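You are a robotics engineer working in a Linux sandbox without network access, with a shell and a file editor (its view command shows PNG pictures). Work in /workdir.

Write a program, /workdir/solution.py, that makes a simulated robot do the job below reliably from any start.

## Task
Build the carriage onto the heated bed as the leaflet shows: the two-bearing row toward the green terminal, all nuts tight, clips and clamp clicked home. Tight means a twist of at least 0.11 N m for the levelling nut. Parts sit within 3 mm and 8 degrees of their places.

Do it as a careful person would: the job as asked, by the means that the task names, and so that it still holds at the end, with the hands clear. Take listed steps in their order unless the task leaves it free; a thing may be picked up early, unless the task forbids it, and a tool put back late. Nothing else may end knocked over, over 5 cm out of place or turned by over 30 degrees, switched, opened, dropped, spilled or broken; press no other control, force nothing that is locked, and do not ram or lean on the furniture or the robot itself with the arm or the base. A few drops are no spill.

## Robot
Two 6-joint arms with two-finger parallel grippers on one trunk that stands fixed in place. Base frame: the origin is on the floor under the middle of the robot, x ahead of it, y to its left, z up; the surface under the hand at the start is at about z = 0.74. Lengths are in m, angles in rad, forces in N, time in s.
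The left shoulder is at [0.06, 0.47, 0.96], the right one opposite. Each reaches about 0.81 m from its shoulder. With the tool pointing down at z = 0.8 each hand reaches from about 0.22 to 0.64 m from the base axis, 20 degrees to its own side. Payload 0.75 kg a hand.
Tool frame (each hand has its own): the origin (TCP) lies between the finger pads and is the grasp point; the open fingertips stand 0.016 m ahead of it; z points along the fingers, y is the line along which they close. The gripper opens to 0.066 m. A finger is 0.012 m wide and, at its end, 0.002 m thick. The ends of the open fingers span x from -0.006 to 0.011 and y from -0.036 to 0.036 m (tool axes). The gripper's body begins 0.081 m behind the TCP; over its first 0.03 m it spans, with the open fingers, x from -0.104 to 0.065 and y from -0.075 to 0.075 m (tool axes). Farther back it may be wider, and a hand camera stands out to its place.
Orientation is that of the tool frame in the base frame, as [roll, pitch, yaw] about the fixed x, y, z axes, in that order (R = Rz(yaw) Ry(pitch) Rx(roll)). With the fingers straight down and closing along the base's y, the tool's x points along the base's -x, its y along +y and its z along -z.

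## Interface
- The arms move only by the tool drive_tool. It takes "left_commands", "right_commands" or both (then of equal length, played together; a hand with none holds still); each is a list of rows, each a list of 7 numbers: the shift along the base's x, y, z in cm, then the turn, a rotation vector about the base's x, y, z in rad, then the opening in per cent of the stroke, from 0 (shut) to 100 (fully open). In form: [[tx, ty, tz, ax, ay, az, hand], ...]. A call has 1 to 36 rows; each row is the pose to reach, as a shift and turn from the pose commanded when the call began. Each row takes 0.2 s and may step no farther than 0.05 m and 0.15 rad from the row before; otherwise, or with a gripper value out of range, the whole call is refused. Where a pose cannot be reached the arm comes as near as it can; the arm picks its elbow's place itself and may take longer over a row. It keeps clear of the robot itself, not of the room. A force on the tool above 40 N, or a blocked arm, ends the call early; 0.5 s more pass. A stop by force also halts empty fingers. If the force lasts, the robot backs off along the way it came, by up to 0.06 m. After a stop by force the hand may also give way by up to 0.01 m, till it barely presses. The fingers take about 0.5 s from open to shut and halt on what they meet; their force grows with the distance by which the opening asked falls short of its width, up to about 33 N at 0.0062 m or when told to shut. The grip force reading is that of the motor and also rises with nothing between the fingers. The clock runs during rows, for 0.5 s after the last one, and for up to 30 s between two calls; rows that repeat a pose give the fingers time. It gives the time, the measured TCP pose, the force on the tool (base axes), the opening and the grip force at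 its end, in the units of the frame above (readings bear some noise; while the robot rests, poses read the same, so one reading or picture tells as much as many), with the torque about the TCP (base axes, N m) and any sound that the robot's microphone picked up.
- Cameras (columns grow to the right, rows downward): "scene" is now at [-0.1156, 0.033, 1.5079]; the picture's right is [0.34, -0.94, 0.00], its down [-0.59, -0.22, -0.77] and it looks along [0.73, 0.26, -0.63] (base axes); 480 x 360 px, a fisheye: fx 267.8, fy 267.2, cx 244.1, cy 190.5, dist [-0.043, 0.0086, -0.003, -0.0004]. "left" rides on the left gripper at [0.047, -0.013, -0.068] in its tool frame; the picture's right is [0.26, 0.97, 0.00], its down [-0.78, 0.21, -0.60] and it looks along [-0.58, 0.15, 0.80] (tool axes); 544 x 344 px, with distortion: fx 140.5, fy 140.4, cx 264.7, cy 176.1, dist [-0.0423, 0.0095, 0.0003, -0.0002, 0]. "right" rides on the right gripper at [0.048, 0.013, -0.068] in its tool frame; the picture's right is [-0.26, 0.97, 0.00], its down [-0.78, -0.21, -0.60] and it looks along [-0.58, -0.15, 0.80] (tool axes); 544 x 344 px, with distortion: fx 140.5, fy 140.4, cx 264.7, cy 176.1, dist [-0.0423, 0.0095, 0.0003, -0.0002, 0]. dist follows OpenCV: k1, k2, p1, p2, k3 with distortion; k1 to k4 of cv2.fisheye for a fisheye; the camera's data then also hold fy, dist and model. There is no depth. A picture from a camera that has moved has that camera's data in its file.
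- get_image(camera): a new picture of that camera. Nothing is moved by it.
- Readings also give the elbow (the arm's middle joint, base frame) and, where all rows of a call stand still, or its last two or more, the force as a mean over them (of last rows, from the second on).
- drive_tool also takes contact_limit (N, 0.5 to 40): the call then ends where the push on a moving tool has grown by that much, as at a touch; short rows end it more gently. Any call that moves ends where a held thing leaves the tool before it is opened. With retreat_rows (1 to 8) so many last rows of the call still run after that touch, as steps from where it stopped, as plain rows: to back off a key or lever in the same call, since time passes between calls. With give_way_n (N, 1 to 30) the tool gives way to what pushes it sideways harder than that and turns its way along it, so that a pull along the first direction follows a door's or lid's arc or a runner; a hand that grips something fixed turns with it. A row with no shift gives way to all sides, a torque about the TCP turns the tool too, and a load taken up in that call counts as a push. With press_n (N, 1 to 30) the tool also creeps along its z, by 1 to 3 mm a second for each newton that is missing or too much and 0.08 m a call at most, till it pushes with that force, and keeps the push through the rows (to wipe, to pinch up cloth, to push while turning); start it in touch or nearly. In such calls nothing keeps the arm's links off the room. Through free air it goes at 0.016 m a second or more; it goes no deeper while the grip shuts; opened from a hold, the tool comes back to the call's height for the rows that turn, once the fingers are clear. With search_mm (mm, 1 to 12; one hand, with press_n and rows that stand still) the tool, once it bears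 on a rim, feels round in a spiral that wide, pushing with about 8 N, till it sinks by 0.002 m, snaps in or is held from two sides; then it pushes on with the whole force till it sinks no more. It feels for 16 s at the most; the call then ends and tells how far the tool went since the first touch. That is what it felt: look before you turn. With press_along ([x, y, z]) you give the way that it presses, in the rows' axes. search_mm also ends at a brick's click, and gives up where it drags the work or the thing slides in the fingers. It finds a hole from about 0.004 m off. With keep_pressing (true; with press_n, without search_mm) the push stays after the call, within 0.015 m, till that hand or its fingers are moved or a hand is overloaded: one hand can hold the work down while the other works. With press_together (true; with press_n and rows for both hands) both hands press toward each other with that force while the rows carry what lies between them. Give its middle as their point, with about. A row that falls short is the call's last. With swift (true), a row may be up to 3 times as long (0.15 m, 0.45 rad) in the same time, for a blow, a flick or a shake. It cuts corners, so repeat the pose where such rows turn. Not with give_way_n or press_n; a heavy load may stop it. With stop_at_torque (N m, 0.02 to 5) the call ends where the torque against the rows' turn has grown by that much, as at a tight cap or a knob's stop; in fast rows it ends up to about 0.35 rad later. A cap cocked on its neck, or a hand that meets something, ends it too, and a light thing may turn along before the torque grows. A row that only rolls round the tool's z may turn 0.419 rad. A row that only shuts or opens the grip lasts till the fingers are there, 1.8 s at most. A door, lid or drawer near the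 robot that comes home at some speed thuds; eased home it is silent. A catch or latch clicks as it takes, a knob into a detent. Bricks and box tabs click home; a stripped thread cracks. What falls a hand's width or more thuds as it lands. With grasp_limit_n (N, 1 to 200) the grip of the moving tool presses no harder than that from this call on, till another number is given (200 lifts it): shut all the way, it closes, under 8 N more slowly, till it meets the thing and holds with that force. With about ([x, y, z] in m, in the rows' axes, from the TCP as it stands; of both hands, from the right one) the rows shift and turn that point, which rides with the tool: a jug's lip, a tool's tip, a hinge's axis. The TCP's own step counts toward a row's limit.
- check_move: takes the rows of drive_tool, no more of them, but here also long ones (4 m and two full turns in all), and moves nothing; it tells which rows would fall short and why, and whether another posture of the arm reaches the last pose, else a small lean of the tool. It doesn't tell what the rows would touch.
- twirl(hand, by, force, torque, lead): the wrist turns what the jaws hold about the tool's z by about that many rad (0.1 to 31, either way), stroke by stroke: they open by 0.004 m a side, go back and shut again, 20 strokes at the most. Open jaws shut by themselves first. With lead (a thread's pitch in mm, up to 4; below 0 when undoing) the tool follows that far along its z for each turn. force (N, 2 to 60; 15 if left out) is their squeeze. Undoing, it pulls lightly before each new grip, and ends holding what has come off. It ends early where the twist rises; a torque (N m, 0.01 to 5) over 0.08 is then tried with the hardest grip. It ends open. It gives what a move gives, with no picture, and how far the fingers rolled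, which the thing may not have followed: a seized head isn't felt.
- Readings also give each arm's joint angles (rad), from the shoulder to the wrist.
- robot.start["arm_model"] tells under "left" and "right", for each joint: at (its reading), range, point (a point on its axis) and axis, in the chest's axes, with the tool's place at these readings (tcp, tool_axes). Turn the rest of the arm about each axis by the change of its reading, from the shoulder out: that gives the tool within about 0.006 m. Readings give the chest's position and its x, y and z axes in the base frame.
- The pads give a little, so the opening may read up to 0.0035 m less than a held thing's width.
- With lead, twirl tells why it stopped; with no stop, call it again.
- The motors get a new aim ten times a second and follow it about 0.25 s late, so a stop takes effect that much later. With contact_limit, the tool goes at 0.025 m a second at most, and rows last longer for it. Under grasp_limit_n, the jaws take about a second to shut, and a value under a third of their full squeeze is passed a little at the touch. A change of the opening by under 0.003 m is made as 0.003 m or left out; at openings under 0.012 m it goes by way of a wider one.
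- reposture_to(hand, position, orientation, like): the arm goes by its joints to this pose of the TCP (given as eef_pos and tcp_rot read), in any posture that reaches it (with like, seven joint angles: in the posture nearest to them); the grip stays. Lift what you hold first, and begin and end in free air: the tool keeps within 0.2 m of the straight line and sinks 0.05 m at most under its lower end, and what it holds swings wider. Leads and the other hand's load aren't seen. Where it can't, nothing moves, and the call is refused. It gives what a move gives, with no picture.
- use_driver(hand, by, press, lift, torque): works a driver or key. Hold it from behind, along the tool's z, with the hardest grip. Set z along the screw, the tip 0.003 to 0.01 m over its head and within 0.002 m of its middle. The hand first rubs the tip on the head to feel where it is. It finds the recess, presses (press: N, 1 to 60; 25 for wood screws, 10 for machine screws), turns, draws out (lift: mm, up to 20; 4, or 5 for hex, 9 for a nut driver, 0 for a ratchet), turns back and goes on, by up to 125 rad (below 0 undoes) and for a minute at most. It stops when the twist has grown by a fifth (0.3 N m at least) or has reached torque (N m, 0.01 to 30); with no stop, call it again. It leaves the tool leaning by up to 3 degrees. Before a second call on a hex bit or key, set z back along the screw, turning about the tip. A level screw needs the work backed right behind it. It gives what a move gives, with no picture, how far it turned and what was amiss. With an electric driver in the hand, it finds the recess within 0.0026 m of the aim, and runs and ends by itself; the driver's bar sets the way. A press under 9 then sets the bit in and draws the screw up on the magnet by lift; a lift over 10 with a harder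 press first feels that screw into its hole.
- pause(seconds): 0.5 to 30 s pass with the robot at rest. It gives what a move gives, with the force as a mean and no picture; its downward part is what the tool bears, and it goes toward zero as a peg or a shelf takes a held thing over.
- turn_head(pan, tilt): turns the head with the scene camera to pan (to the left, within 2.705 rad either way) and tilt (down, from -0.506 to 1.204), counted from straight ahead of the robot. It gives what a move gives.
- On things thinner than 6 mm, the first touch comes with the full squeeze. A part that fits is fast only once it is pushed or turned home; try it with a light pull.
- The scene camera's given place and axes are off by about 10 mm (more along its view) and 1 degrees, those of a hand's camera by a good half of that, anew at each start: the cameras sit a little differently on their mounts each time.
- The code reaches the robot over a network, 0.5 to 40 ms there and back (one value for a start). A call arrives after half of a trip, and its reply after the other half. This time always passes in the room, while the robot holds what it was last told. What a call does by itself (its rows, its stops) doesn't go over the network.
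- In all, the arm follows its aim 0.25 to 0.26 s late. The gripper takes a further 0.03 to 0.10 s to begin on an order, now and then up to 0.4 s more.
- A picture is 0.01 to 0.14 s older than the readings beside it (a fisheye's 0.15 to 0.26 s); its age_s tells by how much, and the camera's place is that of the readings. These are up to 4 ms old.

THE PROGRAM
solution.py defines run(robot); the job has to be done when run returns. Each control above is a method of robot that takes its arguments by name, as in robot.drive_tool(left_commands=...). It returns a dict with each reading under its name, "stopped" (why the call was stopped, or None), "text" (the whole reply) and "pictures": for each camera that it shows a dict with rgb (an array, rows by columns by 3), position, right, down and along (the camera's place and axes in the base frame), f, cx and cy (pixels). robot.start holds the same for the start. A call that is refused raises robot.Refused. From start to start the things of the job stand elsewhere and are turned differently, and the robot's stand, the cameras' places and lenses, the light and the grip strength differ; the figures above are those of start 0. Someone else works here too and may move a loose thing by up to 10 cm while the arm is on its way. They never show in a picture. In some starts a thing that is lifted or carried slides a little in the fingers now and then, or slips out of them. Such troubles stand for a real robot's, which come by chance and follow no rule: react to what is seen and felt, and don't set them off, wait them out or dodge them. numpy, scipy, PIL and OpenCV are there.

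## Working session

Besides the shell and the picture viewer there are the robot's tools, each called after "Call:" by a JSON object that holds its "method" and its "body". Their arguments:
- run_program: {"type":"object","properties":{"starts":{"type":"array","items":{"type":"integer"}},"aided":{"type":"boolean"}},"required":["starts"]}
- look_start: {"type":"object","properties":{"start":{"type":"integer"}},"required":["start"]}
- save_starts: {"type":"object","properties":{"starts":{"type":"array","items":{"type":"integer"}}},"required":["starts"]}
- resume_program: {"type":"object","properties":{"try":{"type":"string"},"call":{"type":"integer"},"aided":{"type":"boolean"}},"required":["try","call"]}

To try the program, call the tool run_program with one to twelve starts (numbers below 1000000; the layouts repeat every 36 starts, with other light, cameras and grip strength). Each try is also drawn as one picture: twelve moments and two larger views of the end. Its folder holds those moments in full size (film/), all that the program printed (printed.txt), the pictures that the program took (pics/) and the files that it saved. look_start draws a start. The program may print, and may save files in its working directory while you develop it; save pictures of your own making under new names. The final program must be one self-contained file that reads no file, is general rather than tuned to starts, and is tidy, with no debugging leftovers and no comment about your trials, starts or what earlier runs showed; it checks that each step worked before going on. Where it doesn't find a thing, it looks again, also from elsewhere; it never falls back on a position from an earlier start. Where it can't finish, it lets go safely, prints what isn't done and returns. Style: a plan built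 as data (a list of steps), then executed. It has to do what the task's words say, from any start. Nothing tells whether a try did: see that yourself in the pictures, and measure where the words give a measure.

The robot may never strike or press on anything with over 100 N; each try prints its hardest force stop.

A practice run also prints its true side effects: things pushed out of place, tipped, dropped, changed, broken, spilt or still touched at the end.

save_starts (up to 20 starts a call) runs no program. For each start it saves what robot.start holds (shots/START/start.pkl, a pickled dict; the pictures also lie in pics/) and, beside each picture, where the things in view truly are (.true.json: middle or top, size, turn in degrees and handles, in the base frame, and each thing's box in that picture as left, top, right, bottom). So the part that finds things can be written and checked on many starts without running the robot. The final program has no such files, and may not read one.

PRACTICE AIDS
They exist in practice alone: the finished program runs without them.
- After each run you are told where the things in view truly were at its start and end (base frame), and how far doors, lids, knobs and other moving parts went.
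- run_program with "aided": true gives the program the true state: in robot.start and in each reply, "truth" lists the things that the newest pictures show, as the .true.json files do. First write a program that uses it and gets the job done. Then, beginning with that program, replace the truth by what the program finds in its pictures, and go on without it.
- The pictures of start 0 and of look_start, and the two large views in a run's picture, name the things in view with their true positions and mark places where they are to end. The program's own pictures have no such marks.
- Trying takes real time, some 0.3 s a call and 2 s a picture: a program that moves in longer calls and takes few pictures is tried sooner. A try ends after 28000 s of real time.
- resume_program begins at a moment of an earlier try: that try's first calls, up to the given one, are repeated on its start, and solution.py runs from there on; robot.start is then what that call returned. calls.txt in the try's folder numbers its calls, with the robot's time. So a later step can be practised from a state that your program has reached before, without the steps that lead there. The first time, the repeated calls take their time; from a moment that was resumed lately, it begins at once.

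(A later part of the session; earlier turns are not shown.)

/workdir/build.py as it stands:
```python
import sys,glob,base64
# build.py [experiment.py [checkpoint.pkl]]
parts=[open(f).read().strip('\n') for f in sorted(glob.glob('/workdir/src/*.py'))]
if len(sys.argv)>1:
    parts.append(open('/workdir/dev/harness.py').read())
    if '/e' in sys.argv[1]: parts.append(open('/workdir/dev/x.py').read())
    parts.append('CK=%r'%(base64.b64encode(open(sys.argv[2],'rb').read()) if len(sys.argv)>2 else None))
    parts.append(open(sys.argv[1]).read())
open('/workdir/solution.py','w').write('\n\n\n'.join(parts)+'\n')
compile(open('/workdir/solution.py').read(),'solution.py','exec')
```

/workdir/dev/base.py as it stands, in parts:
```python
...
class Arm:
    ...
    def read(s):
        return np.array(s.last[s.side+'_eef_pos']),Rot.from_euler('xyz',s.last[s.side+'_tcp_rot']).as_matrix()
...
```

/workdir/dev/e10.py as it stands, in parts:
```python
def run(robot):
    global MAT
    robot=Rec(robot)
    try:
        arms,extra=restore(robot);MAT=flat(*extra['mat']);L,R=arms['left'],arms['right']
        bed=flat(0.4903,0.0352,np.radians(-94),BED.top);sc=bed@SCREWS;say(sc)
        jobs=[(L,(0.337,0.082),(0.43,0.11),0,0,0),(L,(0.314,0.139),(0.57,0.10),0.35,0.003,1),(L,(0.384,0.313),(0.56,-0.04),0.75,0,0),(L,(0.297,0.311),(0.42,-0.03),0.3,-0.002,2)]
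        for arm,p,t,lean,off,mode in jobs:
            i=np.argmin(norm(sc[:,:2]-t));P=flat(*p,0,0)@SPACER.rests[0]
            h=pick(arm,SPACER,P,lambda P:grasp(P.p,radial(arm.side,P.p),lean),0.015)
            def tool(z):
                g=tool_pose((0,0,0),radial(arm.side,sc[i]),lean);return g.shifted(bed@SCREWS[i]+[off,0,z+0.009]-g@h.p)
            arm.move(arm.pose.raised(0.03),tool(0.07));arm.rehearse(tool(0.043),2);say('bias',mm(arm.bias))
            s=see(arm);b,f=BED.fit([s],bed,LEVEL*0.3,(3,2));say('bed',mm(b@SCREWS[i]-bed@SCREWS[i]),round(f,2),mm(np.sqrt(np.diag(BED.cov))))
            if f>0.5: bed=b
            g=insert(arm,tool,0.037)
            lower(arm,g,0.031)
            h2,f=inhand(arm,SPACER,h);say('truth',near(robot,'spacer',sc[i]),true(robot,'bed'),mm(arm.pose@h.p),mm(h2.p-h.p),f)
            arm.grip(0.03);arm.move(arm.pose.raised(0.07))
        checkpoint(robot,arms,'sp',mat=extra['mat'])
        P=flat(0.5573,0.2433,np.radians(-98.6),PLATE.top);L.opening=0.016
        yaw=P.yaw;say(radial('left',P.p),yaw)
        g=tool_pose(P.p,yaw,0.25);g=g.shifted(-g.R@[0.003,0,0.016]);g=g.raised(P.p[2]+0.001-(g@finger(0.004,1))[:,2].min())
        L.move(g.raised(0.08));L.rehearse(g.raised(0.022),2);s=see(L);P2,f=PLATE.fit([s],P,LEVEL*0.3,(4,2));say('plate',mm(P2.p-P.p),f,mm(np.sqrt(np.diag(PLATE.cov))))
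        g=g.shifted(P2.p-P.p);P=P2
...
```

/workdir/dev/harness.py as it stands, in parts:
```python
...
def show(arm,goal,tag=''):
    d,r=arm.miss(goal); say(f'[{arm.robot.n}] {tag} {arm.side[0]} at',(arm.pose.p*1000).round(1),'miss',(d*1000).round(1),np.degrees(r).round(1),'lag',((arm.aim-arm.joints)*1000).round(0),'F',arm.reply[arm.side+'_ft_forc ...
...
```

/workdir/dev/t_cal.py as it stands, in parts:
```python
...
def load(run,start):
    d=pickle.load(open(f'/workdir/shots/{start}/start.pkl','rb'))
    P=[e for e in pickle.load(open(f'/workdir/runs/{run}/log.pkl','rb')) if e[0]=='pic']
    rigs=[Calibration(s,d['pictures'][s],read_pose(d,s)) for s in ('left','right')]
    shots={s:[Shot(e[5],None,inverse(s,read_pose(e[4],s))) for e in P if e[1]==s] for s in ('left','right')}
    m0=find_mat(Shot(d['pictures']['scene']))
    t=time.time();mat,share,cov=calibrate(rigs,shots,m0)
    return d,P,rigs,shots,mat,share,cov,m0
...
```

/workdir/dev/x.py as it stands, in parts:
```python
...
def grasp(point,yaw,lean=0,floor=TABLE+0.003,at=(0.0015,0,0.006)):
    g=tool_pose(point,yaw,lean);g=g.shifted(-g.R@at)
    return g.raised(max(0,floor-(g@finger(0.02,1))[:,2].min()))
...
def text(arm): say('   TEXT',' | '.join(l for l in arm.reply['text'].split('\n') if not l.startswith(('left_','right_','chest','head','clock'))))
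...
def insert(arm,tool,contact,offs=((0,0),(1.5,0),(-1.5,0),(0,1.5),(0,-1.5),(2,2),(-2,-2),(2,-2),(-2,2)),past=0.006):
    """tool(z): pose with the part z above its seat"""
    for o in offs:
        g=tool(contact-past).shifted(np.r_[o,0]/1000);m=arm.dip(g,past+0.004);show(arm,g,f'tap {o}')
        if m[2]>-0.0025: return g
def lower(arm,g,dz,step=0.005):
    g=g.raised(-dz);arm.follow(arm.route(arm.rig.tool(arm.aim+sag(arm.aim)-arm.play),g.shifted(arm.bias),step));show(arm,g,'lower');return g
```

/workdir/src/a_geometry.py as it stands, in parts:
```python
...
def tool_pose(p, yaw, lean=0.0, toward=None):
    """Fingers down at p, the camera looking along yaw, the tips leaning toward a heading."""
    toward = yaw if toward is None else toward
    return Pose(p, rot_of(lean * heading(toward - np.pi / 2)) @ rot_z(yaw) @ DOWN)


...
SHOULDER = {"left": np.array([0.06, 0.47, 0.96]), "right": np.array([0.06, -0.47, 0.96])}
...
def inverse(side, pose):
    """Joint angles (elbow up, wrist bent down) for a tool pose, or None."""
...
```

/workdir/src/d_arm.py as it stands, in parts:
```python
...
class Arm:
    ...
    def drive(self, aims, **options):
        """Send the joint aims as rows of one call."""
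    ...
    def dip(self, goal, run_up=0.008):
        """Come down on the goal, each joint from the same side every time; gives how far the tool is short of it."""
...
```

```bash
cd /workdir && cat dev/e7.py dev/m.py tl.py; cat runs/017_start7/say.txt | cut -c1-200 | head -50; ls runs/017_start7 runs/017_start7/film; cat shots/7/pics/*scene.true.json | head -c 2500
```

```text
PARK={'left':tool_pose((0.30,0.45,0.95),0),'right':tool_pose((0.30,-0.45,0.95),0)}
VIEWS=[(0.38,0.2,0.86,0,0,0),(0.38,0.2,0.86,-1.5,0,0),(0.38,0.05,0.86,0,0,0),(0.38,0.05,0.86,1.3,0,0),(0.40,0.15,0.86,1.5,0.5,-1.5),(0.40,0.15,0.86,1.5,0.4,1.5),(0.5,0.0,0.86,0.6,0.55,-0.8),(0.5,0.0,0.86,-0.8,0.55,-0.8),(0.56,0.05,0.86,-2,0.6,-0.7),(0.45,0.2,0.86,-3.0,0.0,0),(0.40,0.2,0.86,0,-0.4,0)]
def setup(robot):
    arms={s:Arm(robot,s) for s in ('left','right')}
    for a in arms.values(): a.move(PARK[a.side])
    robot.turn_head(pan=0.0,tilt=0.9)
    m0=find_mat(Shot(robot.get_image(camera='scene')['pictures']['scene']))
    shots={}
    for a,sg in [(arms['right'],-1),(arms['left'],1)]:
        shots[a.side]=[]
        for x,y,z,yaw,t,az in VIEWS+[(0.55,0.3,0.87,0,0.3,0),(0.36,0.3,0.87,0.8,0,0)]:
            g=tool_pose((x,sg*y,z),sg*yaw,t,sg*az);a.move(g,rest=1);show(a,g,'view');shots[a.side].append(a.look())
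        a.move(PARK[a.side])
    mat,share,cov=calibrate([a.rig for a in arms.values()],shots,m0)
    say('mat',m0.p,mat.p,mat.yaw,share)
    return arms,mat,shots
def run(robot):
    robot=Rec(robot)
    try:
        arms,mat,shots=setup(robot);checkpoint(robot,arms,'cal',mat=(*mat.p[:2],mat.yaw))
        L=arms['left'];R=arms['right']
        R.move(tool_pose((0.36,-0.08,0.93),1.57,0.9))
        for yaw,w in ((0,0.066),(-1.57,0.066),(-1.57,0.02)):
            L.move(tool_pose((0.36,0.10,0.88),yaw));L.grip(w);R.look();say('L',L.pose.p,L.pose.R.tolist())
        R.move(PARK['right'])
        for p,yaw,t in [((0.42,0.15,0.83),0.3,0),((0.5,0.3,0.83),-1,0),((0.5,0.05,0.83),-0.7,0.5),((0.47,0.07,0.83),0,0),((0.4,0.03,0.83),1.57,-0.7)]:
            g=tool_pose(p,yaw,t);L.move(g.raised(0.03),g);show(L,g,'move')
            g=g.shifted([0.001,-0.002,0])
            for k in range(4):
                if norm(L.miss(g)[0][:2])<0.0005: break
                L.nudge(L.miss(g)[0],0.3);show(L,g,' fix')
            for k in range(4):
                g=g.raised(-0.004);L.nudge(L.miss(g)[0]);show(L,g,' down')
            L.move(g.raised(0.05))
    finally: robot.save()
import sys,pickle,os
import glob
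for _f in sorted(glob.glob('/workdir/src/*.py')): exec(compile(open(_f).read(),_f,'exec'))
np.set_printoptions(precision=4,suppress=True,linewidth=160)
def shots005():
    f='/tmp/s005.pkl'
    if not os.path.exists(f):
        import t_cal
        d,P,rigs,shots,mat,share,cov,m0=t_cal.load('005_start0',0)
        out={s:[(e[5],sh.pose.p,sh.pose.R,sh.joints) for e,sh in zip([e for e in P if e[1]==s],shots[s])] for s in shots}
        pickle.dump((out,(mat.p,mat.R)),open(f,'wb'))
    out,m=pickle.load(open(f,'rb'));mat=Pose(*m)
    S={s:[Shot(p,Pose(a,b),q) for p,a,b,q in out[s]] for s in out}
    for s in S:
        for sh in S[s]: sh.balance(mat)
    return S,mat
def ortho(shot,frame,x0,x1,y0,y1,res,z=0,grid=10,gain=1.0,gamma=1.0):
    """mm; picture right = frame x, up = frame y"""
    xs=np.arange(x0,x1,res);ys=np.arange(y1,y0,-res)
    X,Y=np.meshgrid(xs,ys);P=frame@(np.dstack([X,Y,0*X+z])/1000)
    uv=shot.project(P).astype(np.float32)
    im=cv2.remap(shot.rgb,uv[...,0],uv[...,1],cv2.INTER_CUBIC)
    im=(np.clip(im*gain/255,0,1)**gamma*255).astype(np.uint8).copy()
    if grid:
        for g in np.arange(np.ceil(x0/grid)*grid,x1,grid):
            c=int(round((g-x0)/res)); cv2.line(im,(c,0),(c,6),(255,255,0)); cv2.putText(im,'%d'%g,(c-8,17),0,0.33,(255,255,0))
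            for h in np.arange(np.ceil(y0/grid)*grid,y1,grid): im[min(int(round((y1-h)/res)),len(im)-1),min(c,im.shape[1]-1)]=(255,0,255)
        for h in np.arange(np.ceil(y0/grid)*grid,y1,grid):
            r=int(round((y1-h)/res)); cv2.line(im,(0,r),(6,r),(255,255,0)); cv2.putText(im,'%d'%h,(8,r+4),0,0.33,(255,255,0))
    return im
def tile(ims,cols,out='/tmp/m.png'):
    h=max(i.shape[0] for i in ims);w=max(i.shape[1] for i in ims)
    ims=[cv2.copyMakeBorder(np.clip(i,0,255).astype(np.uint8),0,h-i.shape[0]+2,0,w-i.shape[1]+2,0) for i in ims]
    while len(ims)%cols: ims.append(np.zeros_like(ims[0]))
    cv2.imwrite(out,np.vstack([np.hstack(ims[i:i+cols]) for i in range(0,len(ims),cols)])[...,::-1])
def virtual(shot,target,half,px=400,gain=1.0,gamma=1.0,lines=(),up=UP):
    """perspective view from the shot's camera centred on target; half = half width at the target, m"""
    d=np.array(target)-shot.pose.p;r=norm(d);z=d/r;x=np.cross(z,up);x/=norm(x);y=np.cross(z,x)
    a=np.linspace(-half,half,px);X,Y=np.meshgrid(a,a)
    P=np.array(target)+X[...,None]*x+Y[...,None]*y
    uv=shot.project(P).astype(np.float32)
    im=cv2.remap(shot.rgb,uv[...,0],uv[...,1],cv2.INTER_CUBIC)
    im=(np.clip(im*gain/255,0,1)**gamma*255).astype(np.uint8).copy()
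    for L,col in lines:
        c=(np.asarray(L)-shot.pose.p)@np.stack([x,y,z],1);n=(c[...,:2]/c[...,2:]*r+half)/(2*half)*(px-1)
        for e in n: cv2.polylines(im,[np.round(e*16).astype(np.int32)],False,col,1,cv2.LINE_AA,4)
    return im
def box_edges(lo,hi):
    import itertools
    c=np.array(list(itertools.product(*zip(lo,hi))),float)
    return np.array([(a,b) for a,b in itertools.combinations(c,2) if (a!=b).sum()==1])
def from_run(run,ck):
    """calibrated shots of a recorded run: {call: Shot}"""
    n,st,extra=pickle.load(open(ck if '/' in ck else f'/workdir/runs/{run}/{ck}','rb'))
    rigs={}
    for s,d in st.items():
        r=Calibration.__new__(Calibration);r.side=s;r.nominal=Pose(*d['nom']);r.set(d['x']);rigs[s]=r
    start,log=pickle.load(open(f'/workdir/runs/{run}/rec.pkl','rb'))
    last=start;S={};mat=flat(*extra['mat']) if 'mat' in extra else None
    for n,name,kw,r,t in log:
        if 'left_eef_pos' in r: last=r
        if name=='get_image' and kw['camera']!='scene':
            s=kw['camera'];q=inverse(s,read_pose(last,s));sh=Shot(r['pictures'][s],rigs[s].camera(q),q);sh.side=s;sh.tool=rigs[s].tool(q);sh.truth=r.get('truth');sh.width=last[s+'_width']
            if mat: sh.balance(mat)
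            for sg in(-1,1): sh.hide(sh.tool@finger(sh.width,sg))
            S[n]=sh
    return S,rigs,mat,log
import json,sys,glob
def things(s):
    out={}
    for c in ['scene','left','right']:
        for t in json.load(open(f'shots/{s}/pics/000_{c}.true.json'))['things']:
            out[(t['name'],tuple(t['centre']))]=t
    return sorted(out.values(),key=lambda t:t['name'])
if __name__=='__main__':
    for s in sys.argv[1:]:
        print('start',s)
        for t in things(s):
            print('  ',{k:v for k,v in t.items() if k!='box'})
[[ 0.4254  0.1099  0.743 ]
 [ 0.4156 -0.0297  0.743 ]
 [ 0.5552 -0.0395  0.743 ]
 [ 0.565   0.1001  0.743 ]]
hover spacer 0.98 [-0.4  0.6  0. ] []
[62] down l at [337.9  81.4 759.3] miss [-0.4  0.  -0.3] [0.2 0.1 0.3] lag [  2. -12.  -1.   2.   3.  -2.] F [1.0, -1.4, 3.1] w 0.039  
[63] gripped l at [338.1  81.4 758.9] miss [-0.6 -0.1  0.1] [0.2 0.1 0.4] lag [  2. -13.  -0.   2.   4.  -4.] F [1.5, -1.3, 2.6] w 0.014  
inhand [ 1.9 -0.6  9.9] [ 2.6 -0.4  9.9] 0.98 [-0. -0.  0.] 0.014
bias [-0.6  0.7 -0.5]
bed [-0.3 -0.3  0. ] 0.9 [0.4 0.5 0.  0.  0.  6.4]
[70] tap (0, 0) l at [426.7 108.2 793.4] miss [ 0.4 -0.2 -0.5] [0.1 0.1 0.3] lag [  4. -12.   0.   3.  -1.  -0.] F [1.0, -1.1, 2.9] w 0.014  
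[71] lower l at [426.5 108.7 762.9] miss [ 0.6 -0.7 -1. ] [-0.1 -0.1  0.3] lag [  3. -13.   2.   3.  -7.  -1.] F [-3.0, 1.6, 5.4] w 0.014  
truth ([0.429, 0.11, 0.753], -73.0, 0) [([0.495, 0.035, 0.76], -94.0, 0)] [424.4 110.3 753.1] [ 1.2 -0.1  0. ] 0.9847728981721817
hover spacer 0.97 [-0.4  0.1  0. ] []
[78] down l at [313.1 140.1 761.5] miss [ 0.1 -0.5 -0.4] [-0.5 -0.1  0.1] lag [  3. -13.  -9.  -6.  -7.  -1.] F [-2.7, 4.8, 3.2] w 0.039  
[79] gripped l at [314.1 138.3 761.9] miss [-0.9  1.4 -0.8] [0.2 0.1 0.1] lag [  2. -14.  -8.  10.   5. -17.] F [-3.6, 2.2, 3.9] w 0.014  
inhand [ 5.4  0.1 11.8] [ 3.6  0.1 12.4] 0.98 [-0. -0.  0.] 0.014
bias [-0.7  0.7 -1.9]
bed [ 0.6 -0.4  0. ] 0.75 [0.1 0.1 0.  0.  0.  2.6]
[86] tap (0, 0) l at [567.6  99.6 801.6] miss [-0.1  0.8 -5.6] [0.5 0.5 0.5] lag [ 3. -2. -6.  7. -1. -6.] F [-0.9, 0.8, 12.0] w 0.014  
[87] tap (1.5, 0) l at [569.3  98.9 801.8] miss [-0.2  1.5 -5.8] [0.5 0.5 0.5] lag [ 4. -4. -1.  7. -3. -4.] F [-2.7, 0.7, 9.6] w 0.014  
[88] tap (-1.5, 0) l at [566.1  99.6 800.6] miss [-0.1  0.8 -4.7] [0.4 0.2 0.5] lag [  3.  -8.   3.  10. -10.  -8.] F [-0.9, -0.2, 9.7] w 0.014  
[89] tap (0, 1.5) l at [568.5 100.2 802. ] miss [-1.   1.7 -6. ] [0.3 0.5 0.5] lag [  4.  -8.   9.   5. -11.  -5.] F [-2.3, 0.6, 8.4] w 0.014  
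[90] tap (0, -1.5) l at [568.4  98.4 801.9] miss [-0.9  0.5 -6. ] [0.3 0.3 0.5] lag [  2.  -7.   5.   8. -11.  -7.] F [-4.9, 4.0, 9.2] w 0.014  
[91] tap (2, 2) l at [570.7 100.8 801.8] miss [-1.1  1.6 -5.8] [0.4 0.8 0.2] lag [ 5. -6.  1.  1. -1.  3.] F [-0.8, 0.5, 8.0] w 0.014  
[92] tap (-2, -2) l at [565.8  96.7 801.7] miss [-0.3  1.7 -5.8] [0.3 0.2 0.7] lag [  4.  -9.  10.   9. -15. -10.] F [-5.0, 1.3, 8.9] w 0.014  
[93] tap (2, -2) l at [570.8  97.2 801.9] miss [-1.2  1.2 -5.9] [0.4 0.5 0.1] lag [ 4. -8.  6.  5. -8.  2.] F [0.5, -1.1, 8.8] w 0.014  
[94] tap (-2, 2) l at [565.8 100.8 800.3] miss [-0.3  1.6 -4.3] [0.3 0.6 0.6] lag [ 5. -7. -1.  4. -1. -4.] F [-0.6, -0.1, 6.8] w 0.014  
time get_image 7 9.2
time drive_tool 29 72.5
runs/017_start7:
calls.txt
film
film.png
pics
printed.txt
rec.pkl
say.txt
solution.py

runs/017_start7/film:
00_90s.png
01_95s.png
02_95s.png
03_100s.png
04_107s.png
05_113s.png
06_113s.png
07_121s.png
08_129s.png
09_137s.png
10_137s.png
11_138s.png
{"time_s": 0.0, "things": [{"name": "heated bed", "centre": [0.495, 0.035, 0.76], "size": [0.18, 0.18, 0.04], "yaw": -94.0, "tilt": 0, "foot_top_z": [0.74, 0.78], "box": [271, 168, 330, 222]}, {"name": "carriage plate", "centre": [0.561, 0.244, 0.762], "size": [0.166, 0.166, 0.016], "yaw": -98.0, "tilt": 0, "foot_top_z": [0.754, 0.77], "box": [225, 144, 283, 185]}, {"name": "silicone spacer", "centre": [0.388, 0.313, 0.749], "size": [0.015, 0.015, 0.018], "yaw": -128.0, "tilt": 0, "foot_top_z": [0.74, 0.758]}, {"name": "silicone spacer", "centre": [0.318, 0.138, 0.749], "size": [0.015, 0.015, 0.018], "yaw": 21.0, "tilt": 0, "foot_top_z": [0.74, 0.758]}, {"name": "silicone spacer", "centre": [0.301, 0.31, 0.749], "size": [0.015, 0.015, 0.018], "yaw": 38.0, "tilt": 0, "foot_top_z": [0.74, 0.758]},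 {"name": "silicone spacer", "centre": [0.341, 0.082, 0.749], "size": [0.015, 0.015, 0.018], "yaw": -81.0, "tilt": 0, "foot_top_z": [0.74, 0.758]}, {"name": "linear bearing", "centre": [0.386, -0.221, 0.752], "size": [0.015, 0.015, 0.045], "yaw": 174.0, "tilt": 90, "foot_top_z": [0.745, 0.76], "box": [356, 233, 370, 243]}, {"name": "linear bearing", "centre": [0.426, -0.225, 0.752], "size": [0.015, 0.015, 0.045], "yaw": 174.0, "tilt": 90, "foot_top_z": [0.745, 0.76], "box": [359, 224, 372, 234]}, {"name": "linear bearing", "centre": [0.466, -0.229, 0.752], "size": [0.015, 0.015, 0.045], "yaw": 174.0, "tilt": 90, "foot_top_z": [0.745, 0.76], "box": [361, 216, 374, 225]}, {"name": "levelling nut", "centre": [0.34, 0.013, 0.748], "size": [0.039, 0.039, 0.017], "yaw": -51.0, "tilt": 0, "foot_top_z": [0.74, 0.757], "box": [291, 223, 303, 235]}, {"name": "levelling nut", "centre": [0.725, -0.262, 0.748], "size": [0.039, 0.039, 0.017], "yaw": -75.0, "tilt": 0, "foot_top_z": [0.74, 0.757]}, {"name": "levelling nut", "centre": [0.624, -0.155, 0.748], "size": [0.039, 0.039, 0.017], "yaw": -1.0, "tilt": 0, "foot_top_z": [0.74, 0.757], "box": [349, 179, 359, 188]}, {"name": "levelling nut", "centre": [0.53, -0.191, 0.748], "size": [0.039, 0.039, 0.017], "yaw": -147.0, "tilt": 0, "foot_top_z": [0.74, 0.757], "box": [355, 199, 365, 209]}, {"name": "bearing clip", "centre": [0.406, 0.269, 0.747], "size": [0.014, 0.029, 0.024], "yaw": -79.0, "tilt": 90, "foot_top_z": [0.74, 0.754]}, {"name": "bearing clip", "centre": [0.378, -0.103, 0.747], "size": [0.014, 0.029, 0.024], "yaw": -34.0, "tilt": 90, "foot_top_z": [0.74, 0.754]}, {"name": "bearing clip", "centre": [0.323, -0.066, 0.747
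```

View /workdir/start0/pics/000_scene.png

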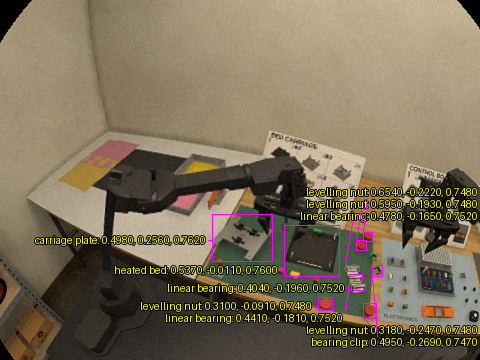

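```bash
cd /workdir && python3 - <<'E'
s=open('dev/e10.py').read()
s=s.replace("(0.57,0.10),0.35,0.003,1)","(0.57,0.10),0.35,0,1)").replace("0.3,-0.002,2)","0.3,0,2)")
s=s.replace("""            g=insert(arm,tool,0.037)
            lower(arm,g,0.031)""","""            g=insert(arm,tool,0.037,offs=((0,0),(1.2,0),(-1.2,0),(0,1.2),(0,-1.2)))
            if g is None:
                arm.dip(tool(0.036));arm.drive([arm.aim]*2,press_n=5,search_mm=4,press_along=[0,0,-1]);text(arm);show(arm,tool(0),'search')
            else: lower(arm,g,0.031)""")
open('dev/e10.py','w').write(s)
E
python3 build.py dev/e10.py runs/014_start7/ck_cal.pkl
```

```text
(no output)
```

Call:
{"method": "resume_program", "body": {"try": "014_start7", "call": 58, "aided": true}}

```text
start 7: the program crashed; ended at 157 s after 42 calls; force stops 0; side effects: none; picture: runs/018_start7/film.png
truly, at the start (base frame, m): heated bed middle [0.495, 0.035, 0.76], turned -94.0 degrees; carriage plate middle [0.561, 0.244, 0.762], turned -98.0 degrees; silicone spacer middle [0.388, 0.313, 0.749], turned -128.0 degrees; silicone spacer middle [0.318, 0.138, 0.749], turned 21.0 degrees; silicone spacer middle [0.301, 0.31, 0.749], turned 38.0 degrees; silicone spacer middle [0.341, 0.082, 0.749], turned -81.0 degrees; linear bearing middle [0.386, -0.221, 0.752], turned 174.0 degrees; linear bearing middle [0.426, -0.225, 0.752], turned 174.0 degrees; linear bearing middle [0.466, -0.229, 0.752], turned 174.0 degrees; levelling nut middle [0.34, 0.013, 0.748], turned -51.0 degrees; levelling nut middle [0.725, -0.262, 0.748], turned -75.0 degrees; levelling nut middle [0.624, -0.155, 0.748], turned -1.0 degrees; levelling nut middle [0.53, -0.191, 0.748], turned -147.0 degrees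; bearing clip middle [0.406, 0.269, 0.747], turned -79.0 degrees; bearing clip middle [0.378, -0.103, 0.747], turned -34.0 degrees; bearing clip middle [0.323, -0.066, 0.747], turned -104.0 degrees
truly, at the end (base frame, m): heated bed middle [0.495, 0.035, 0.76], turned -94.0 degrees; carriage plate middle [0.561, 0.244, 0.762], turned -98.0 degrees; silicone spacer middle [0.388, 0.313, 0.749], turned -128.0 degrees; silicone spacer middle [0.429, 0.11, 0.753], turned -72.0 degrees; linear bearing middle [0.386, -0.221, 0.752], turned 174.0 degrees; linear bearing middle [0.426, -0.225, 0.752], turned 174.0 degrees; linear bearing middle [0.466, -0.229, 0.752], turned 174.0 degrees; levelling nut middle [0.34, 0.013, 0.748], turned -51.0 degrees; levelling nut middle [0.725, -0.262, 0.748], turned -75.0 degrees; levelling nut middle [0.624, -0.155, 0.748], turned -1.0 degrees; levelling nut middle [0.53, -0.191, 0.748], turned -147.0 degrees; bearing clip middle [0.406, 0.269, 0.747], turned -79.0 degrees; bearing clip middle [0.378, -0.103, 0.747], turned -34.0 degrees; bearing clip middle [0.323, -0.066, 0.747], turned -104.0 degrees; belt clamp middle [0.358, 0.211, 0.746], turned 63.0 degrees; carriage rest middle [0.561, 0.244, 0.747], turned -98.0 degrees
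real 100
Traceback (most recent call last):
  File "solution.py", line 962, in run
    h=pick(arm,SPACER,P,lambda P:grasp(P.p,radial(arm.side,P.p),lean),0.015)
  File "solution.py", line 927, in pick
    arm.move(arm.pose.raised(0.05),rest=1);h,f=inhand(arm,kind,h0,motions);say('inhand',mm(h0.p),mm(h.p),round(f,2),np.degrees(vector_of(h.R@h0.R.T)).round(1),w)
    ~~~~~~~~^^^^^^^^^^^^^^^^^^^^^^^^^^^^^^
  File "solution.py", line 839, in move
    stopped = self.follow(path, rest)
  File "solution.py", line 830, in follow
    if self.drive(aims[i:i + 36], **options):
       ~~~~~~~~~~^^^^^^^^^^^^^^^^^^^^^^^^^^^
  File "solution.py", line 797, in drive
    self.take(self.robot.drive_tool(**{self.side + "_commands": rows}, **options))
              ~~~~~~~~~~~~~~~~~~~~~^^^^^^^^^^^^^^^^^^^^^^^^^^^^^^^^^^^^^^^^^^^^^^
  File "solution.py", line 885, in call
    t=time.time(); r=getattr(s.r,name)(**kw); s.n+=1
                     ~~~~~~~~~~~~~~~~~^^^^^^
Refused: row 1 steps farther than a row can; nothing moved
```

```bash
cd /workdir && cut -c1-330 runs/018_start7/say.txt; python3 - <<'E'
import pickle
st,log=pickle.load(open('runs/018_start7/rec.pkl','rb'))
for l in log[-3:]:
    print(l[0],l[1],l[2],l[3]['text'] if 'text' in l[3] else '')
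E
```

```text
[[ 0.4254  0.1099  0.743 ]
 [ 0.4156 -0.0297  0.743 ]
 [ 0.5552 -0.0395  0.743 ]
 [ 0.565   0.1001  0.743 ]]
hover spacer 0.98 [-0.4  0.6  0. ] []
[62] down l at [337.8  82.2 758.5] miss [-0.3 -0.8  0.5] [0.3 0.1 0.3] lag [  1. -11.  -6.   5.   8.  -5.] F [0.1, 0.2, 3.2] w 0.039  
[63] gripped l at [338.   82.7 757.7] miss [-0.5 -1.3  1.3] [0.2 0.1 0.4] lag [  1. -13.  -6.   2.   9.  -5.] F [-1.1, 1.3, 2.1] w 0.0143  
inhand [ 0.8 -1.2  8.7] [0.7 0.1 8.7] 0.97 [-0. -0.  0.] 0.0143
bias [-0.6  1.  -1. ]
bed [-0.3 -0.2  0. ] 0.9 [0.4 0.5 0.  0.  0.  6.3]
[70] tap (0, 0) l at [425.5 109.5 791.6] miss [-0.  -0.4  0.2] [0.1 0.1 0.4] lag [  3. -14.   3.   3.  -2.  -3.] F [0.1, -0.3, 2.8] w 0.0143  
[71] lower l at [425.3 109.7 761.2] miss [ 0.1 -0.5 -0.5] [0.1 0.1 0.4] lag [  3. -12.   1.   2.  -3.  -2.] F [-2.3, 1.6, 3.8] w 0.0143  
truth ([0.429, 0.11, 0.754], -72.0, 2) [([0.495, 0.035, 0.76], -94.0, 0)] [424.9 110.2 752.5] [ 1.1  0.1 -0. ] 0.9750827482430696
hover spacer 0.97 [-0.5  0.1  0. ] []
[78] down l at [313.1 139.  761.8] miss [-0.   0.7 -0.7] [-0.2  0.1  0.3] lag [  5. -12.  -9.  -8.  -2.   0.] F [-2.5, 2.6, 2.9] w 0.0393  
[79] gripped l at [313.4 138.7 761.7] miss [-0.3  1.  -0.6] [ 0.1 -0.1 -0.2] lag [  4. -13.  -9.   7.   1.  -6.] F [-3.6, 3.3, 3.5] w 0.014  
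inhand [ 4.7  0.4 11.8] [ 5.  -0.1 11.7] 0.98 [-0.  0. -0.] 0.014
bias [-0.2  0.3 -0.7]
bed [ 0.4 -0.4  0. ] 0.78 [0.2 0.1 0.  0.  0.  2.5]
[86] tap (0, 0) l at [566.8  99.3 800.1] miss [-1.1  0.3 -4.4] [0.3 0.3 0.4] lag [ 2. -9.  1.  7. -5. -5.] F [-0.9, 0.0, 6.9] w 0.014  
[87] tap (1.2, 0) l at [567.3  98.7 801. ] miss [-0.4  0.9 -5.3] [0.2 0.4 0.5] lag [ 4. -6. -2.  4. -4. -5.] F [-1.7, 0.4, 8.1] w 0.014  
[88] tap (-1.2, 0) l at [565.   99.2 796.3] miss [-0.5  0.4 -0.6] [0.2 0.3 0.3] lag [  3. -14.  -3.   4.   2.  -2.] F [0.7, -1.5, 2.3] w 0.014  
[89] lower l at [564.9 100.4 765.7] miss [-0.3 -0.7 -1. ] [0.1 0.3 0.3] lag [  2. -11. -13.   3.   3.  -4.] F [-9.4, 6.4, 4.0] w 0.014  
truth ([0.569, 0.101, 0.753], 39.0, 1) [([0.495, 0.035, 0.76], -94.0, 0)] [564.4 100.7 753. ] [ 1.9 -0.5 -0.7] 0.9707833456342763
hover spacer 0.97 [-0.   1.7  0. ] []
[98] down l at [378.4 316.  789.1] miss [  2.9  -0.  -28.2] [-2.3  1.9  0.3] lag [  14.  136.    4.   89.  144. -113.] F [2.2, -0.7, 3.2] w 0.039  
[99] gripped l at [378.3 315.7 789.2] miss [  3.    0.3 -28.3] [-2.   2.3  0.4] lag [  14.  132.    1.   81.  130. -107.] F [1.8, -0.5, 3.7] w 0.0  
time drive_tool 32 88.1
time get_image 9 11.4
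97 get_image {'camera': 'left'} taken
98 drive_tool {'left_commands': [[np.float64(-0.9646879199032288), np.float64(0.20614875901145413), np.float64(-0.6949321113549289), np.float64(0.0249059), np.float64(-0.0029375), np.float64(-0.0073221), 59.09090909090908], [np.float64(-2.7982917222877157), np.float64(0.4395355659978173), np.float64(-1.4763207564123082), np.float64(0.0021732), np.float64(0.0283964), np.float64(0.0043848), 59.09090909090908], [np.float64(-2.7985733035300164), np.float64(0.43968631844059636), np.float64(-1.4766136111407535), np.float64(0.0021783), np.float64(0.0284059), np.float64(0.0043849), 59.09090909090908], [np.float64(-1.573989118515129), np.float64(0.3060789863117641), np.float64(-1.5631915518290351), np.float64(0.0035992), np.float64(-0.0018155), np.float64(-0.0016011), 59.09090909090908], [np.float64(-1.5728181113093598), np.float64(0.30082847476714525), np.float64(-2.163405242211691), np.float64(-0.0037414), np.float64(0.0013686), np.float64(0.0061902), 59.09090909090908], [np.float64(-1.5714229658690237), np.float64(0.29569817786357366), np.float64(-2.7633075586592226), np.float64(-0.0041337), np.float64(0.0012014), np.float64(0.0061422), 59.09090909090908], [np.float64(-1.5697897156068508), np.float64(0.290680037448382), np.float64(-3.3629185827259045), np.float64(-0.0045165), np.float64(0.0010379), np.float64(0.0061023), 59.09090909090908], [np.float64(-1.5679067065050456), np.float64(0.2857662954586726), np.float64(-3.962260288398056), np.float64(-0.0048892), np.float64(0.0008785), np.float64(0.0060699), 59.09090909090908]]} clock: 156.2
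left_eef_pos: [0.3822, 0.3117, 0.7886]
left_tcp_rot: [3.095, 0.771, 2.672]
left_ft_force: [2.2, -0.7, 3.2]
left_ft_torque: [0.08, 0.13, -0.04]
left_width: 0.039
left_grasp_force: 0.0
left_joint angles: [0.49, 0.332, 0.0, 2.588, -3.023, 0.553, 3.054]
left_elbow: [0.196, 0.397, 1.2238]
left hand out of reach, approached as far as the arm can: row 2 (row 2: joint 6 at its end (1 is at the shoulder); short by 0.004 m and 0.017 rad)
right_eef_pos: [0.2978, -0.4512, 0.9503]
right_tcp_rot: [-3.14, -0.002, -3.136]
right_ft_force: [0.2, -0.4, -0.7]
right_ft_torque: [-0.02, -0.01, 0.0]
right_width: 0.066
right_grasp_force: 0.2
right_joint angles: [0.08, -0.323, 0.0, 2.281, -0.002, 1.187, 0.075]
right_elbow: [0.0221, -0.4729, 1.2631]
left joints allow a turn about the tool's z of: [6.109, 0.0]
chest position: [-0.0, -0.0002, 0.9601]
chest axes: [[1.0, 0.0, 0.0], [0.0, 1.0, 0.0], [0.0, 0.0, 1.0]]
head pan, tilt: [0.0, 0.899]
99 drive_tool {'left_commands': [[np.float64(0.0), np.float64(0.0), np.float64(0.0), np.float64(0.0), np.float64(0.0), np.float64(0.0), 0.0]]} clock: 157.1
left_eef_pos: [0.3821, 0.3114, 0.7887]
left_tcp_rot: [3.096, 0.779, 2.67]
left_ft_force: [1.8, -0.5, 3.7]
left_mean force: [1.89, -0.97, 3.86]
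left_ft_torque: [0.12, 0.13, -0.02]
left_width: 0.0
left_grasp_force: 25.2
left_joint angles: [0.49, 0.335, 0.0, 2.592, -3.028, 0.564, 3.06]
left_elbow: [0.196, 0.397, 1.2238]
right_eef_pos: [0.2978, -0.4512, 0.9503]
right_tcp_rot: [-3.14, -0.002, -3.136]
right_ft_force: [-0.5, -0.1, 0.2]
right_mean force: [0.45, 0.05, 0.0]
right_ft_torque: [-0.02, 0.03, 0.02]
right_width: 0.066
right_grasp_force: 0.0
right_joint angles: [0.08, -0.323, 0.0, 2.281, -0.002, 1.187, 0.075]
right_elbow: [0.0221, -0.4729, 1.2631]
left joints allow a turn about the tool's z of: [6.109, 0.0]
chest position: [-0.0, -0.0002, 0.9601]
chest axes: [[1.0, 0.0, 0.0], [0.0, 1.0, 0.0], [0.0, 0.0, 1.0]]
head pan, tilt: [0.0, 0.899]
```

```bash
cd /workdir && python3 - <<'E'
s=open('dev/e10.py').read()
s=s.replace("(L,(0.384,0.313),(0.56,-0.04),0.75,0,0),(L,(0.297,0.311),(0.42,-0.03),0.3,0,2)","(L,(0.384,0.313),(0.56,-0.04),0.6,0,0),(L,(0.297,0.311),(0.42,-0.03),0.2,0,2)")
s=s.replace("lambda P:grasp(P.p,radial(arm.side,P.p),lean)","lambda P:grasp(P.p,radial(arm.side,P.p)-(1.2 if lean>0.5 else 0),lean)")
open('dev/e10.py','w').write(s)
E
python3 - <<'E'
import sys;sys.path.insert(0,'/workdir/dev')
from m import *
def radial(side,p): d=p-SHOULDER[side];return np.arctan2(d[1],d[0])
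for p,ln,dy in [((0.384,0.313,0.755),0.6,0),((0.384,0.313,0.755),0.6,-1.2),((0.384,0.313,0.83),0.6,-1.2),((0.555,-0.04,0.83),0.6,0),((0.555,-0.04,0.76),0.6,0),((0.297,0.311,0.755),0.2,0),((0.4156,-0.03,0.83),0.2,0),((0.4156,-0.03,0.755),0.2,0)]:
    p=np.array(p);print(p,ln,inverse('left',tool_pose(p,radial('left',p)+dy,ln)))
E
```

```text
[0.384 0.313 0.755] 0.6 [-0.4512  0.4123  2.4852  3.1416  0.356  -3.1416]
[0.384 0.313 0.755] 0.6 [-0.133   0.5299  2.1522 -1.0289  0.7184  2.4034]
[0.384 0.313 0.83 ] 0.6 [-0.133   0.3065  2.1545 -0.849   0.8498  2.1506]
[ 0.555 -0.04   0.83 ] 0.6 [-0.8003  1.1669  0.4984  0.      0.8763 -0.    ]
[ 0.555 -0.04   0.76 ] 0.6 [-0.8003  1.2839  0.4981  0.      0.7595 -0.    ]
[0.297 0.311 0.755] 0.2 [-0.5909  0.2811  2.5018  0.      0.1587 -0.    ]
[ 0.4156 -0.03    0.83  ] 0.2 [-0.9526  0.9574  0.8086 -0.      1.1755  0.    ]
[ 0.4156 -0.03    0.755 ] 0.2 [-0.9526  1.0683  0.8478 -0.      1.0255  0.    ]
```

```bash
cd /workdir && python3 - <<'E'
s=open('dev/e10.py').read()
s=s.replace("(0.56,-0.04),0.6,0,0)","(0.56,-0.04),0.75,0,0)").replace("(1.2 if lean>0.5 else 0)","(1.4 if p[1]>0.3 else 0)")
open('dev/e10.py','w').write(s)
E
python3 build.py dev/e10.py runs/014_start7/ck_cal.pkl
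```

```text
(no output)
```

Call:
{"method": "resume_program", "body": {"try": "014_start7", "call": 58, "aided": true}}

```text
start 7: the program ran to its end; ended at 185 s after 76 calls; force stops 0; side effects: hb frame is still touched; picture: runs/019_start7/film.png
truly, at the start (base frame, m): heated bed middle [0.495, 0.035, 0.76], turned -94.0 degrees; carriage plate middle [0.561, 0.244, 0.762], turned -98.0 degrees; silicone spacer middle [0.388, 0.313, 0.749], turned -128.0 degrees; silicone spacer middle [0.318, 0.138, 0.749], turned 21.0 degrees; silicone spacer middle [0.301, 0.31, 0.749], turned 38.0 degrees; silicone spacer middle [0.341, 0.082, 0.749], turned -81.0 degrees; linear bearing middle [0.386, -0.221, 0.752], turned 174.0 degrees; linear bearing middle [0.426, -0.225, 0.752], turned 174.0 degrees; linear bearing middle [0.466, -0.229, 0.752], turned 174.0 degrees; levelling nut middle [0.34, 0.013, 0.748], turned -51.0 degrees; levelling nut middle [0.725, -0.262, 0.748], turned -75.0 degrees; levelling nut middle [0.624, -0.155, 0.748], turned -1.0 degrees; levelling nut middle [0.53, -0.191, 0.748], turned -147.0 degrees; bearing clip middle [0.406, 0.269, 0.747], turned -79.0 degrees; bearing clip middle [0.378, -0.103, 0.747], turned -34.0 degrees; bearing clip middle [0.323, -0.066, 0.747], turned -104.0 degrees
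truly, at the end (base frame, m): heated bed middle [0.494, 0.036, 0.76], turned -94.0 degrees; carriage plate middle [0.559, 0.246, 0.8], turned -99.0 degrees; silicone spacer middle [0.419, -0.028, 0.753], turned 85.0 degrees; silicone spacer middle [0.429, 0.112, 0.753], turned -73.0 degrees; linear bearing middle [0.386, -0.221, 0.752], turned 174.0 degrees; linear bearing middle [0.426, -0.225, 0.752], turned 174.0 degrees; levelling nut middle [0.34, 0.013, 0.748], turned -51.0 degrees; levelling nut middle [0.725, -0.262, 0.748], turned -75.0 degrees; levelling nut middle [0.624, -0.155, 0.748], turned -1.0 degrees; levelling nut middle [0.53, -0.191, 0.748], turned -147.0 degrees; bearing clip middle [0.406, 0.269, 0.747], turned -79.0 degrees; bearing clip middle [0.378, -0.103, 0.747], turned -34.0 degrees; bearing clip middle [0.323, -0.066, 0.747], turned -104.0 degrees; belt clamp middle [0.358, 0.211, 0.746], turned 63.0 degrees; carriage rest middle [0.562, 0.243, 0.747], turned -98.0 degrees; green terminal block middle [0.355, -0.385, 0.75], turned -82.0 degrees
checkpoint sp 123
checkpoint held 134
real 146
```

```bash
cd /workdir && cut -c1-250 runs/019_start7/say.txt | tail -n +13; ls runs/019_start7/pics | tail
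```

```text
truth ([0.429, 0.11, 0.754], -72.0, 2) [([0.495, 0.035, 0.76], -94.0, 0)] [425.  110.3 752.5] [ 1.2 -0.1 -0. ] 0.9750223713398681
hover spacer 0.97 [-0.6  0.4  0. ] []
[78] down l at [313.9 140.1 761.8] miss [-0.9 -0.2 -0.7] [-0.1  0.   0.3] lag [  2. -12. -12.   7.   1. -17.] F [-2.3, 4.0, 3.4] w 0.0393  
[79] gripped l at [315.  139.7 762.5] miss [-2.   0.2 -1.4] [ 0.2 -0.  -0. ] lag [ -0. -11. -11.  18.   4. -24.] F [-4.0, 3.8, 3.7] w 0.0138  
inhand [ 5.4 -1.4 12.4] [ 2.6  0.5 13.4] 0.97 [-0. -0.  0.] 0.0138
bias [-0.4  1.5 -1.7]
bed [ 0.7 -0.8  0. ] 0.75 [0.2 0.1 0.  0.  0.  2.6]
[86] tap (0, 0) l at [563.6 101.7 796.4] miss [-0.4 -1.   0.1] [0.2 0.2 0.5] lag [  2. -14.  -1.   8.   0.  -7.] F [1.1, -2.1, 3.0] w 0.0138  
[87] lower l at [563.3 101.7 766.5] miss [-0.1 -1.1 -1. ] [0.2 0.2 0.4] lag [  2. -11.  -9.   8.  -0.  -8.] F [-6.3, 3.6, 3.7] w 0.0138  
truth ([0.569, 0.101, 0.753], 45.0, 1) [([0.495, 0.035, 0.76], -94.0, 0)] [565.3 100.8 753. ] [ 2.3 -1.  -0.9] 0.9682159651695948
hover spacer 0.94 [0.2 2.  0. ] []
[94] down l at [386.2 317.9 761.4] miss [-1.2 -0.  -0.6] [0.2 0.3 0.2] lag [  4. -14.  -6.  -1.  -3.   0.] F [-4.0, 0.5, 3.1] w 0.0387  
[95] gripped l at [386.9 318.5 760.8] miss [-1.9 -0.6  0. ] [-0.   0.5  0.1] lag [  4. -14.  -7.  -1.   3.  -1.] F [-2.2, 0.0, 2.3] w 0.0143  
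inhand [ 5.  -1.7 11.4] [ 3.1  0.4 13.2] 0.88 [-0.  0.  0.] 0.0143
bias [-0.7  1.5 -2. ]
bed [ 0.9 -0.6  0. ] 0.83 [0.1 0.2 0.  0.  0.  2.8]
[102] tap (0, 0) l at [551.5 -36.2 798.1] miss [-0.2  0.3 -3.4] [0.2 0.6 0.4] lag [  4. -13. -13.   4.  -6.  -6.] F [-10.7, 9.9, 3.8] w 0.0143  
[103] tap (1.2, 0) l at [551.7 -35.9 794.5] miss [ 0.7 -0.   0.3] [0.2 0.3 0.5] lag [  3. -16. -17.  15.   0. -15.] F [-10.6, 10.9, 2.7] w 0.0143  
[104] lower l at [552.3 -36.7 766.8] miss [ 0.1  0.8 -3. ] [0.4 0.5 0.5] lag [  4. -12. -17.  13.   1. -14.] F [-5.6, 6.1, 4.1] w 0.0143  
truth ([0.56, -0.04, 0.756], -69.0, 1) [([0.495, 0.035, 0.76], -94.0, 0)] [557.3 -41.4 755.1] [ 1.2 -0.1 -1.2] 0.8697317705658095
hover spacer 0.97 [0.1 0.8 0. ] []
[111] down l at [296.3 311.7 760.8] miss [ 0.8 -0.1 -0.4] [ 0.  -0.1  0.4] lag [  3. -11.   4.   5.   1.  -9.] F [0.4, -0.5, 2.8] w 0.0393  
[112] gripped l at [294.5 312.8 759.5] miss [ 2.6 -1.2  0.9] [-0.3 -0.5  0.8] lag [  4. -15.   3.  -2.  -2.  -9.] F [-1.1, 0.6, 1.1] w 0.0138  
inhand [ 2.3  2.9 10.3] [-2.5  1.6 11.2] 0.98 [-0.  0.  0.] 0.0138
bias [-0.2  0.3 -0.7]
bed [-2.6  1.4  0. ] 0.83 [0.3 0.1 0.  0.  0.  2. ]
[119] tap (0, 0) l at [410.9 -27.2 795. ] miss [-1.   0.9 -1.4] [0.6 0.1 0.4] lag [  1. -14.  -1.   9.   3.  -7.] F [1.3, -2.1, 2.5] w 0.0138  
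[120] lower l at [413.3 -26.8 766.4] miss [-3.4  0.5 -3.9] [0.5 0.5 0.5] lag [ -1. -12.   2.   3.   0.  -9.] F [-4.1, 5.2, 5.1] w 0.0135  
truth ([0.419, -0.028, 0.762], 86.0, 0) [([0.494, 0.036, 0.76], -94.0, 0)] [417.4 -29.7 755.9] [ 0.4 -0.2 -0.1] 0.9918753595990186
-0.42771777404802597 -1.7208946424664089
plate [ 0.1  0.4 -0. ] 0.8666666666666667 [0.1 0.  0.  0.  0.  0.7]
[128] down l at [557.3 245.1 775.9] miss [ 0.3 -0.4  0. ] [-0.1  0.1  0.7] lag [  5. -17.   9.  -5. -12.  -2.] F [-0.8, 0.0, 4.8] w 0.0156  
[130] grip l at [558.2 244.7 775.9] miss [-0.6  0.   0. ] [-0.   0.3  0.6] lag [  5. -17.  10.  -4.  -8.  -1.] F [4.9, -1.4, 7.3] w 0.0044  
[131] lift l at [556.7 245.6 795. ] miss [  0.9  -0.8 -19. ] [-0.2  0.   1.2] lag [ -4. -49. -19.   2.   6. -16.] F [0.5, 0.3, -7.5] w 0.0044  
held [-0.4  1.  -0.3] [-0.25  0.03 -0.71] 0.8387096774193549 [0.1 0.  0.1 6.2 5.3 1.2] [([0.56, 0.244, 0.781], -99.0, 0)]
[133] lift l at [555.6 247.  813.8] miss [  1.9  -2.2 -37.9] [-0.8 -0.6  1.5] lag [ -2. -53.  -9.  -5.  -5.  -7.] F [0.4, 1.2, -7.3] w 0.0044  
held [-0.4  1.1 -0.1] [ 0.65  0.83 -1.13] 0.8064516129032258 [0.1 0.  0.2 6.5 5.6 1.4] [([0.559, 0.246, 0.8], -99.0, 1)]
time drive_tool 56 120.9
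time get_image 20 24.3
146_left.json
146_left.png
153_left.json
153_left.png
155_left.json
155_left.png
158_left.json
158_left.png
160_left.json
160_left.png
```

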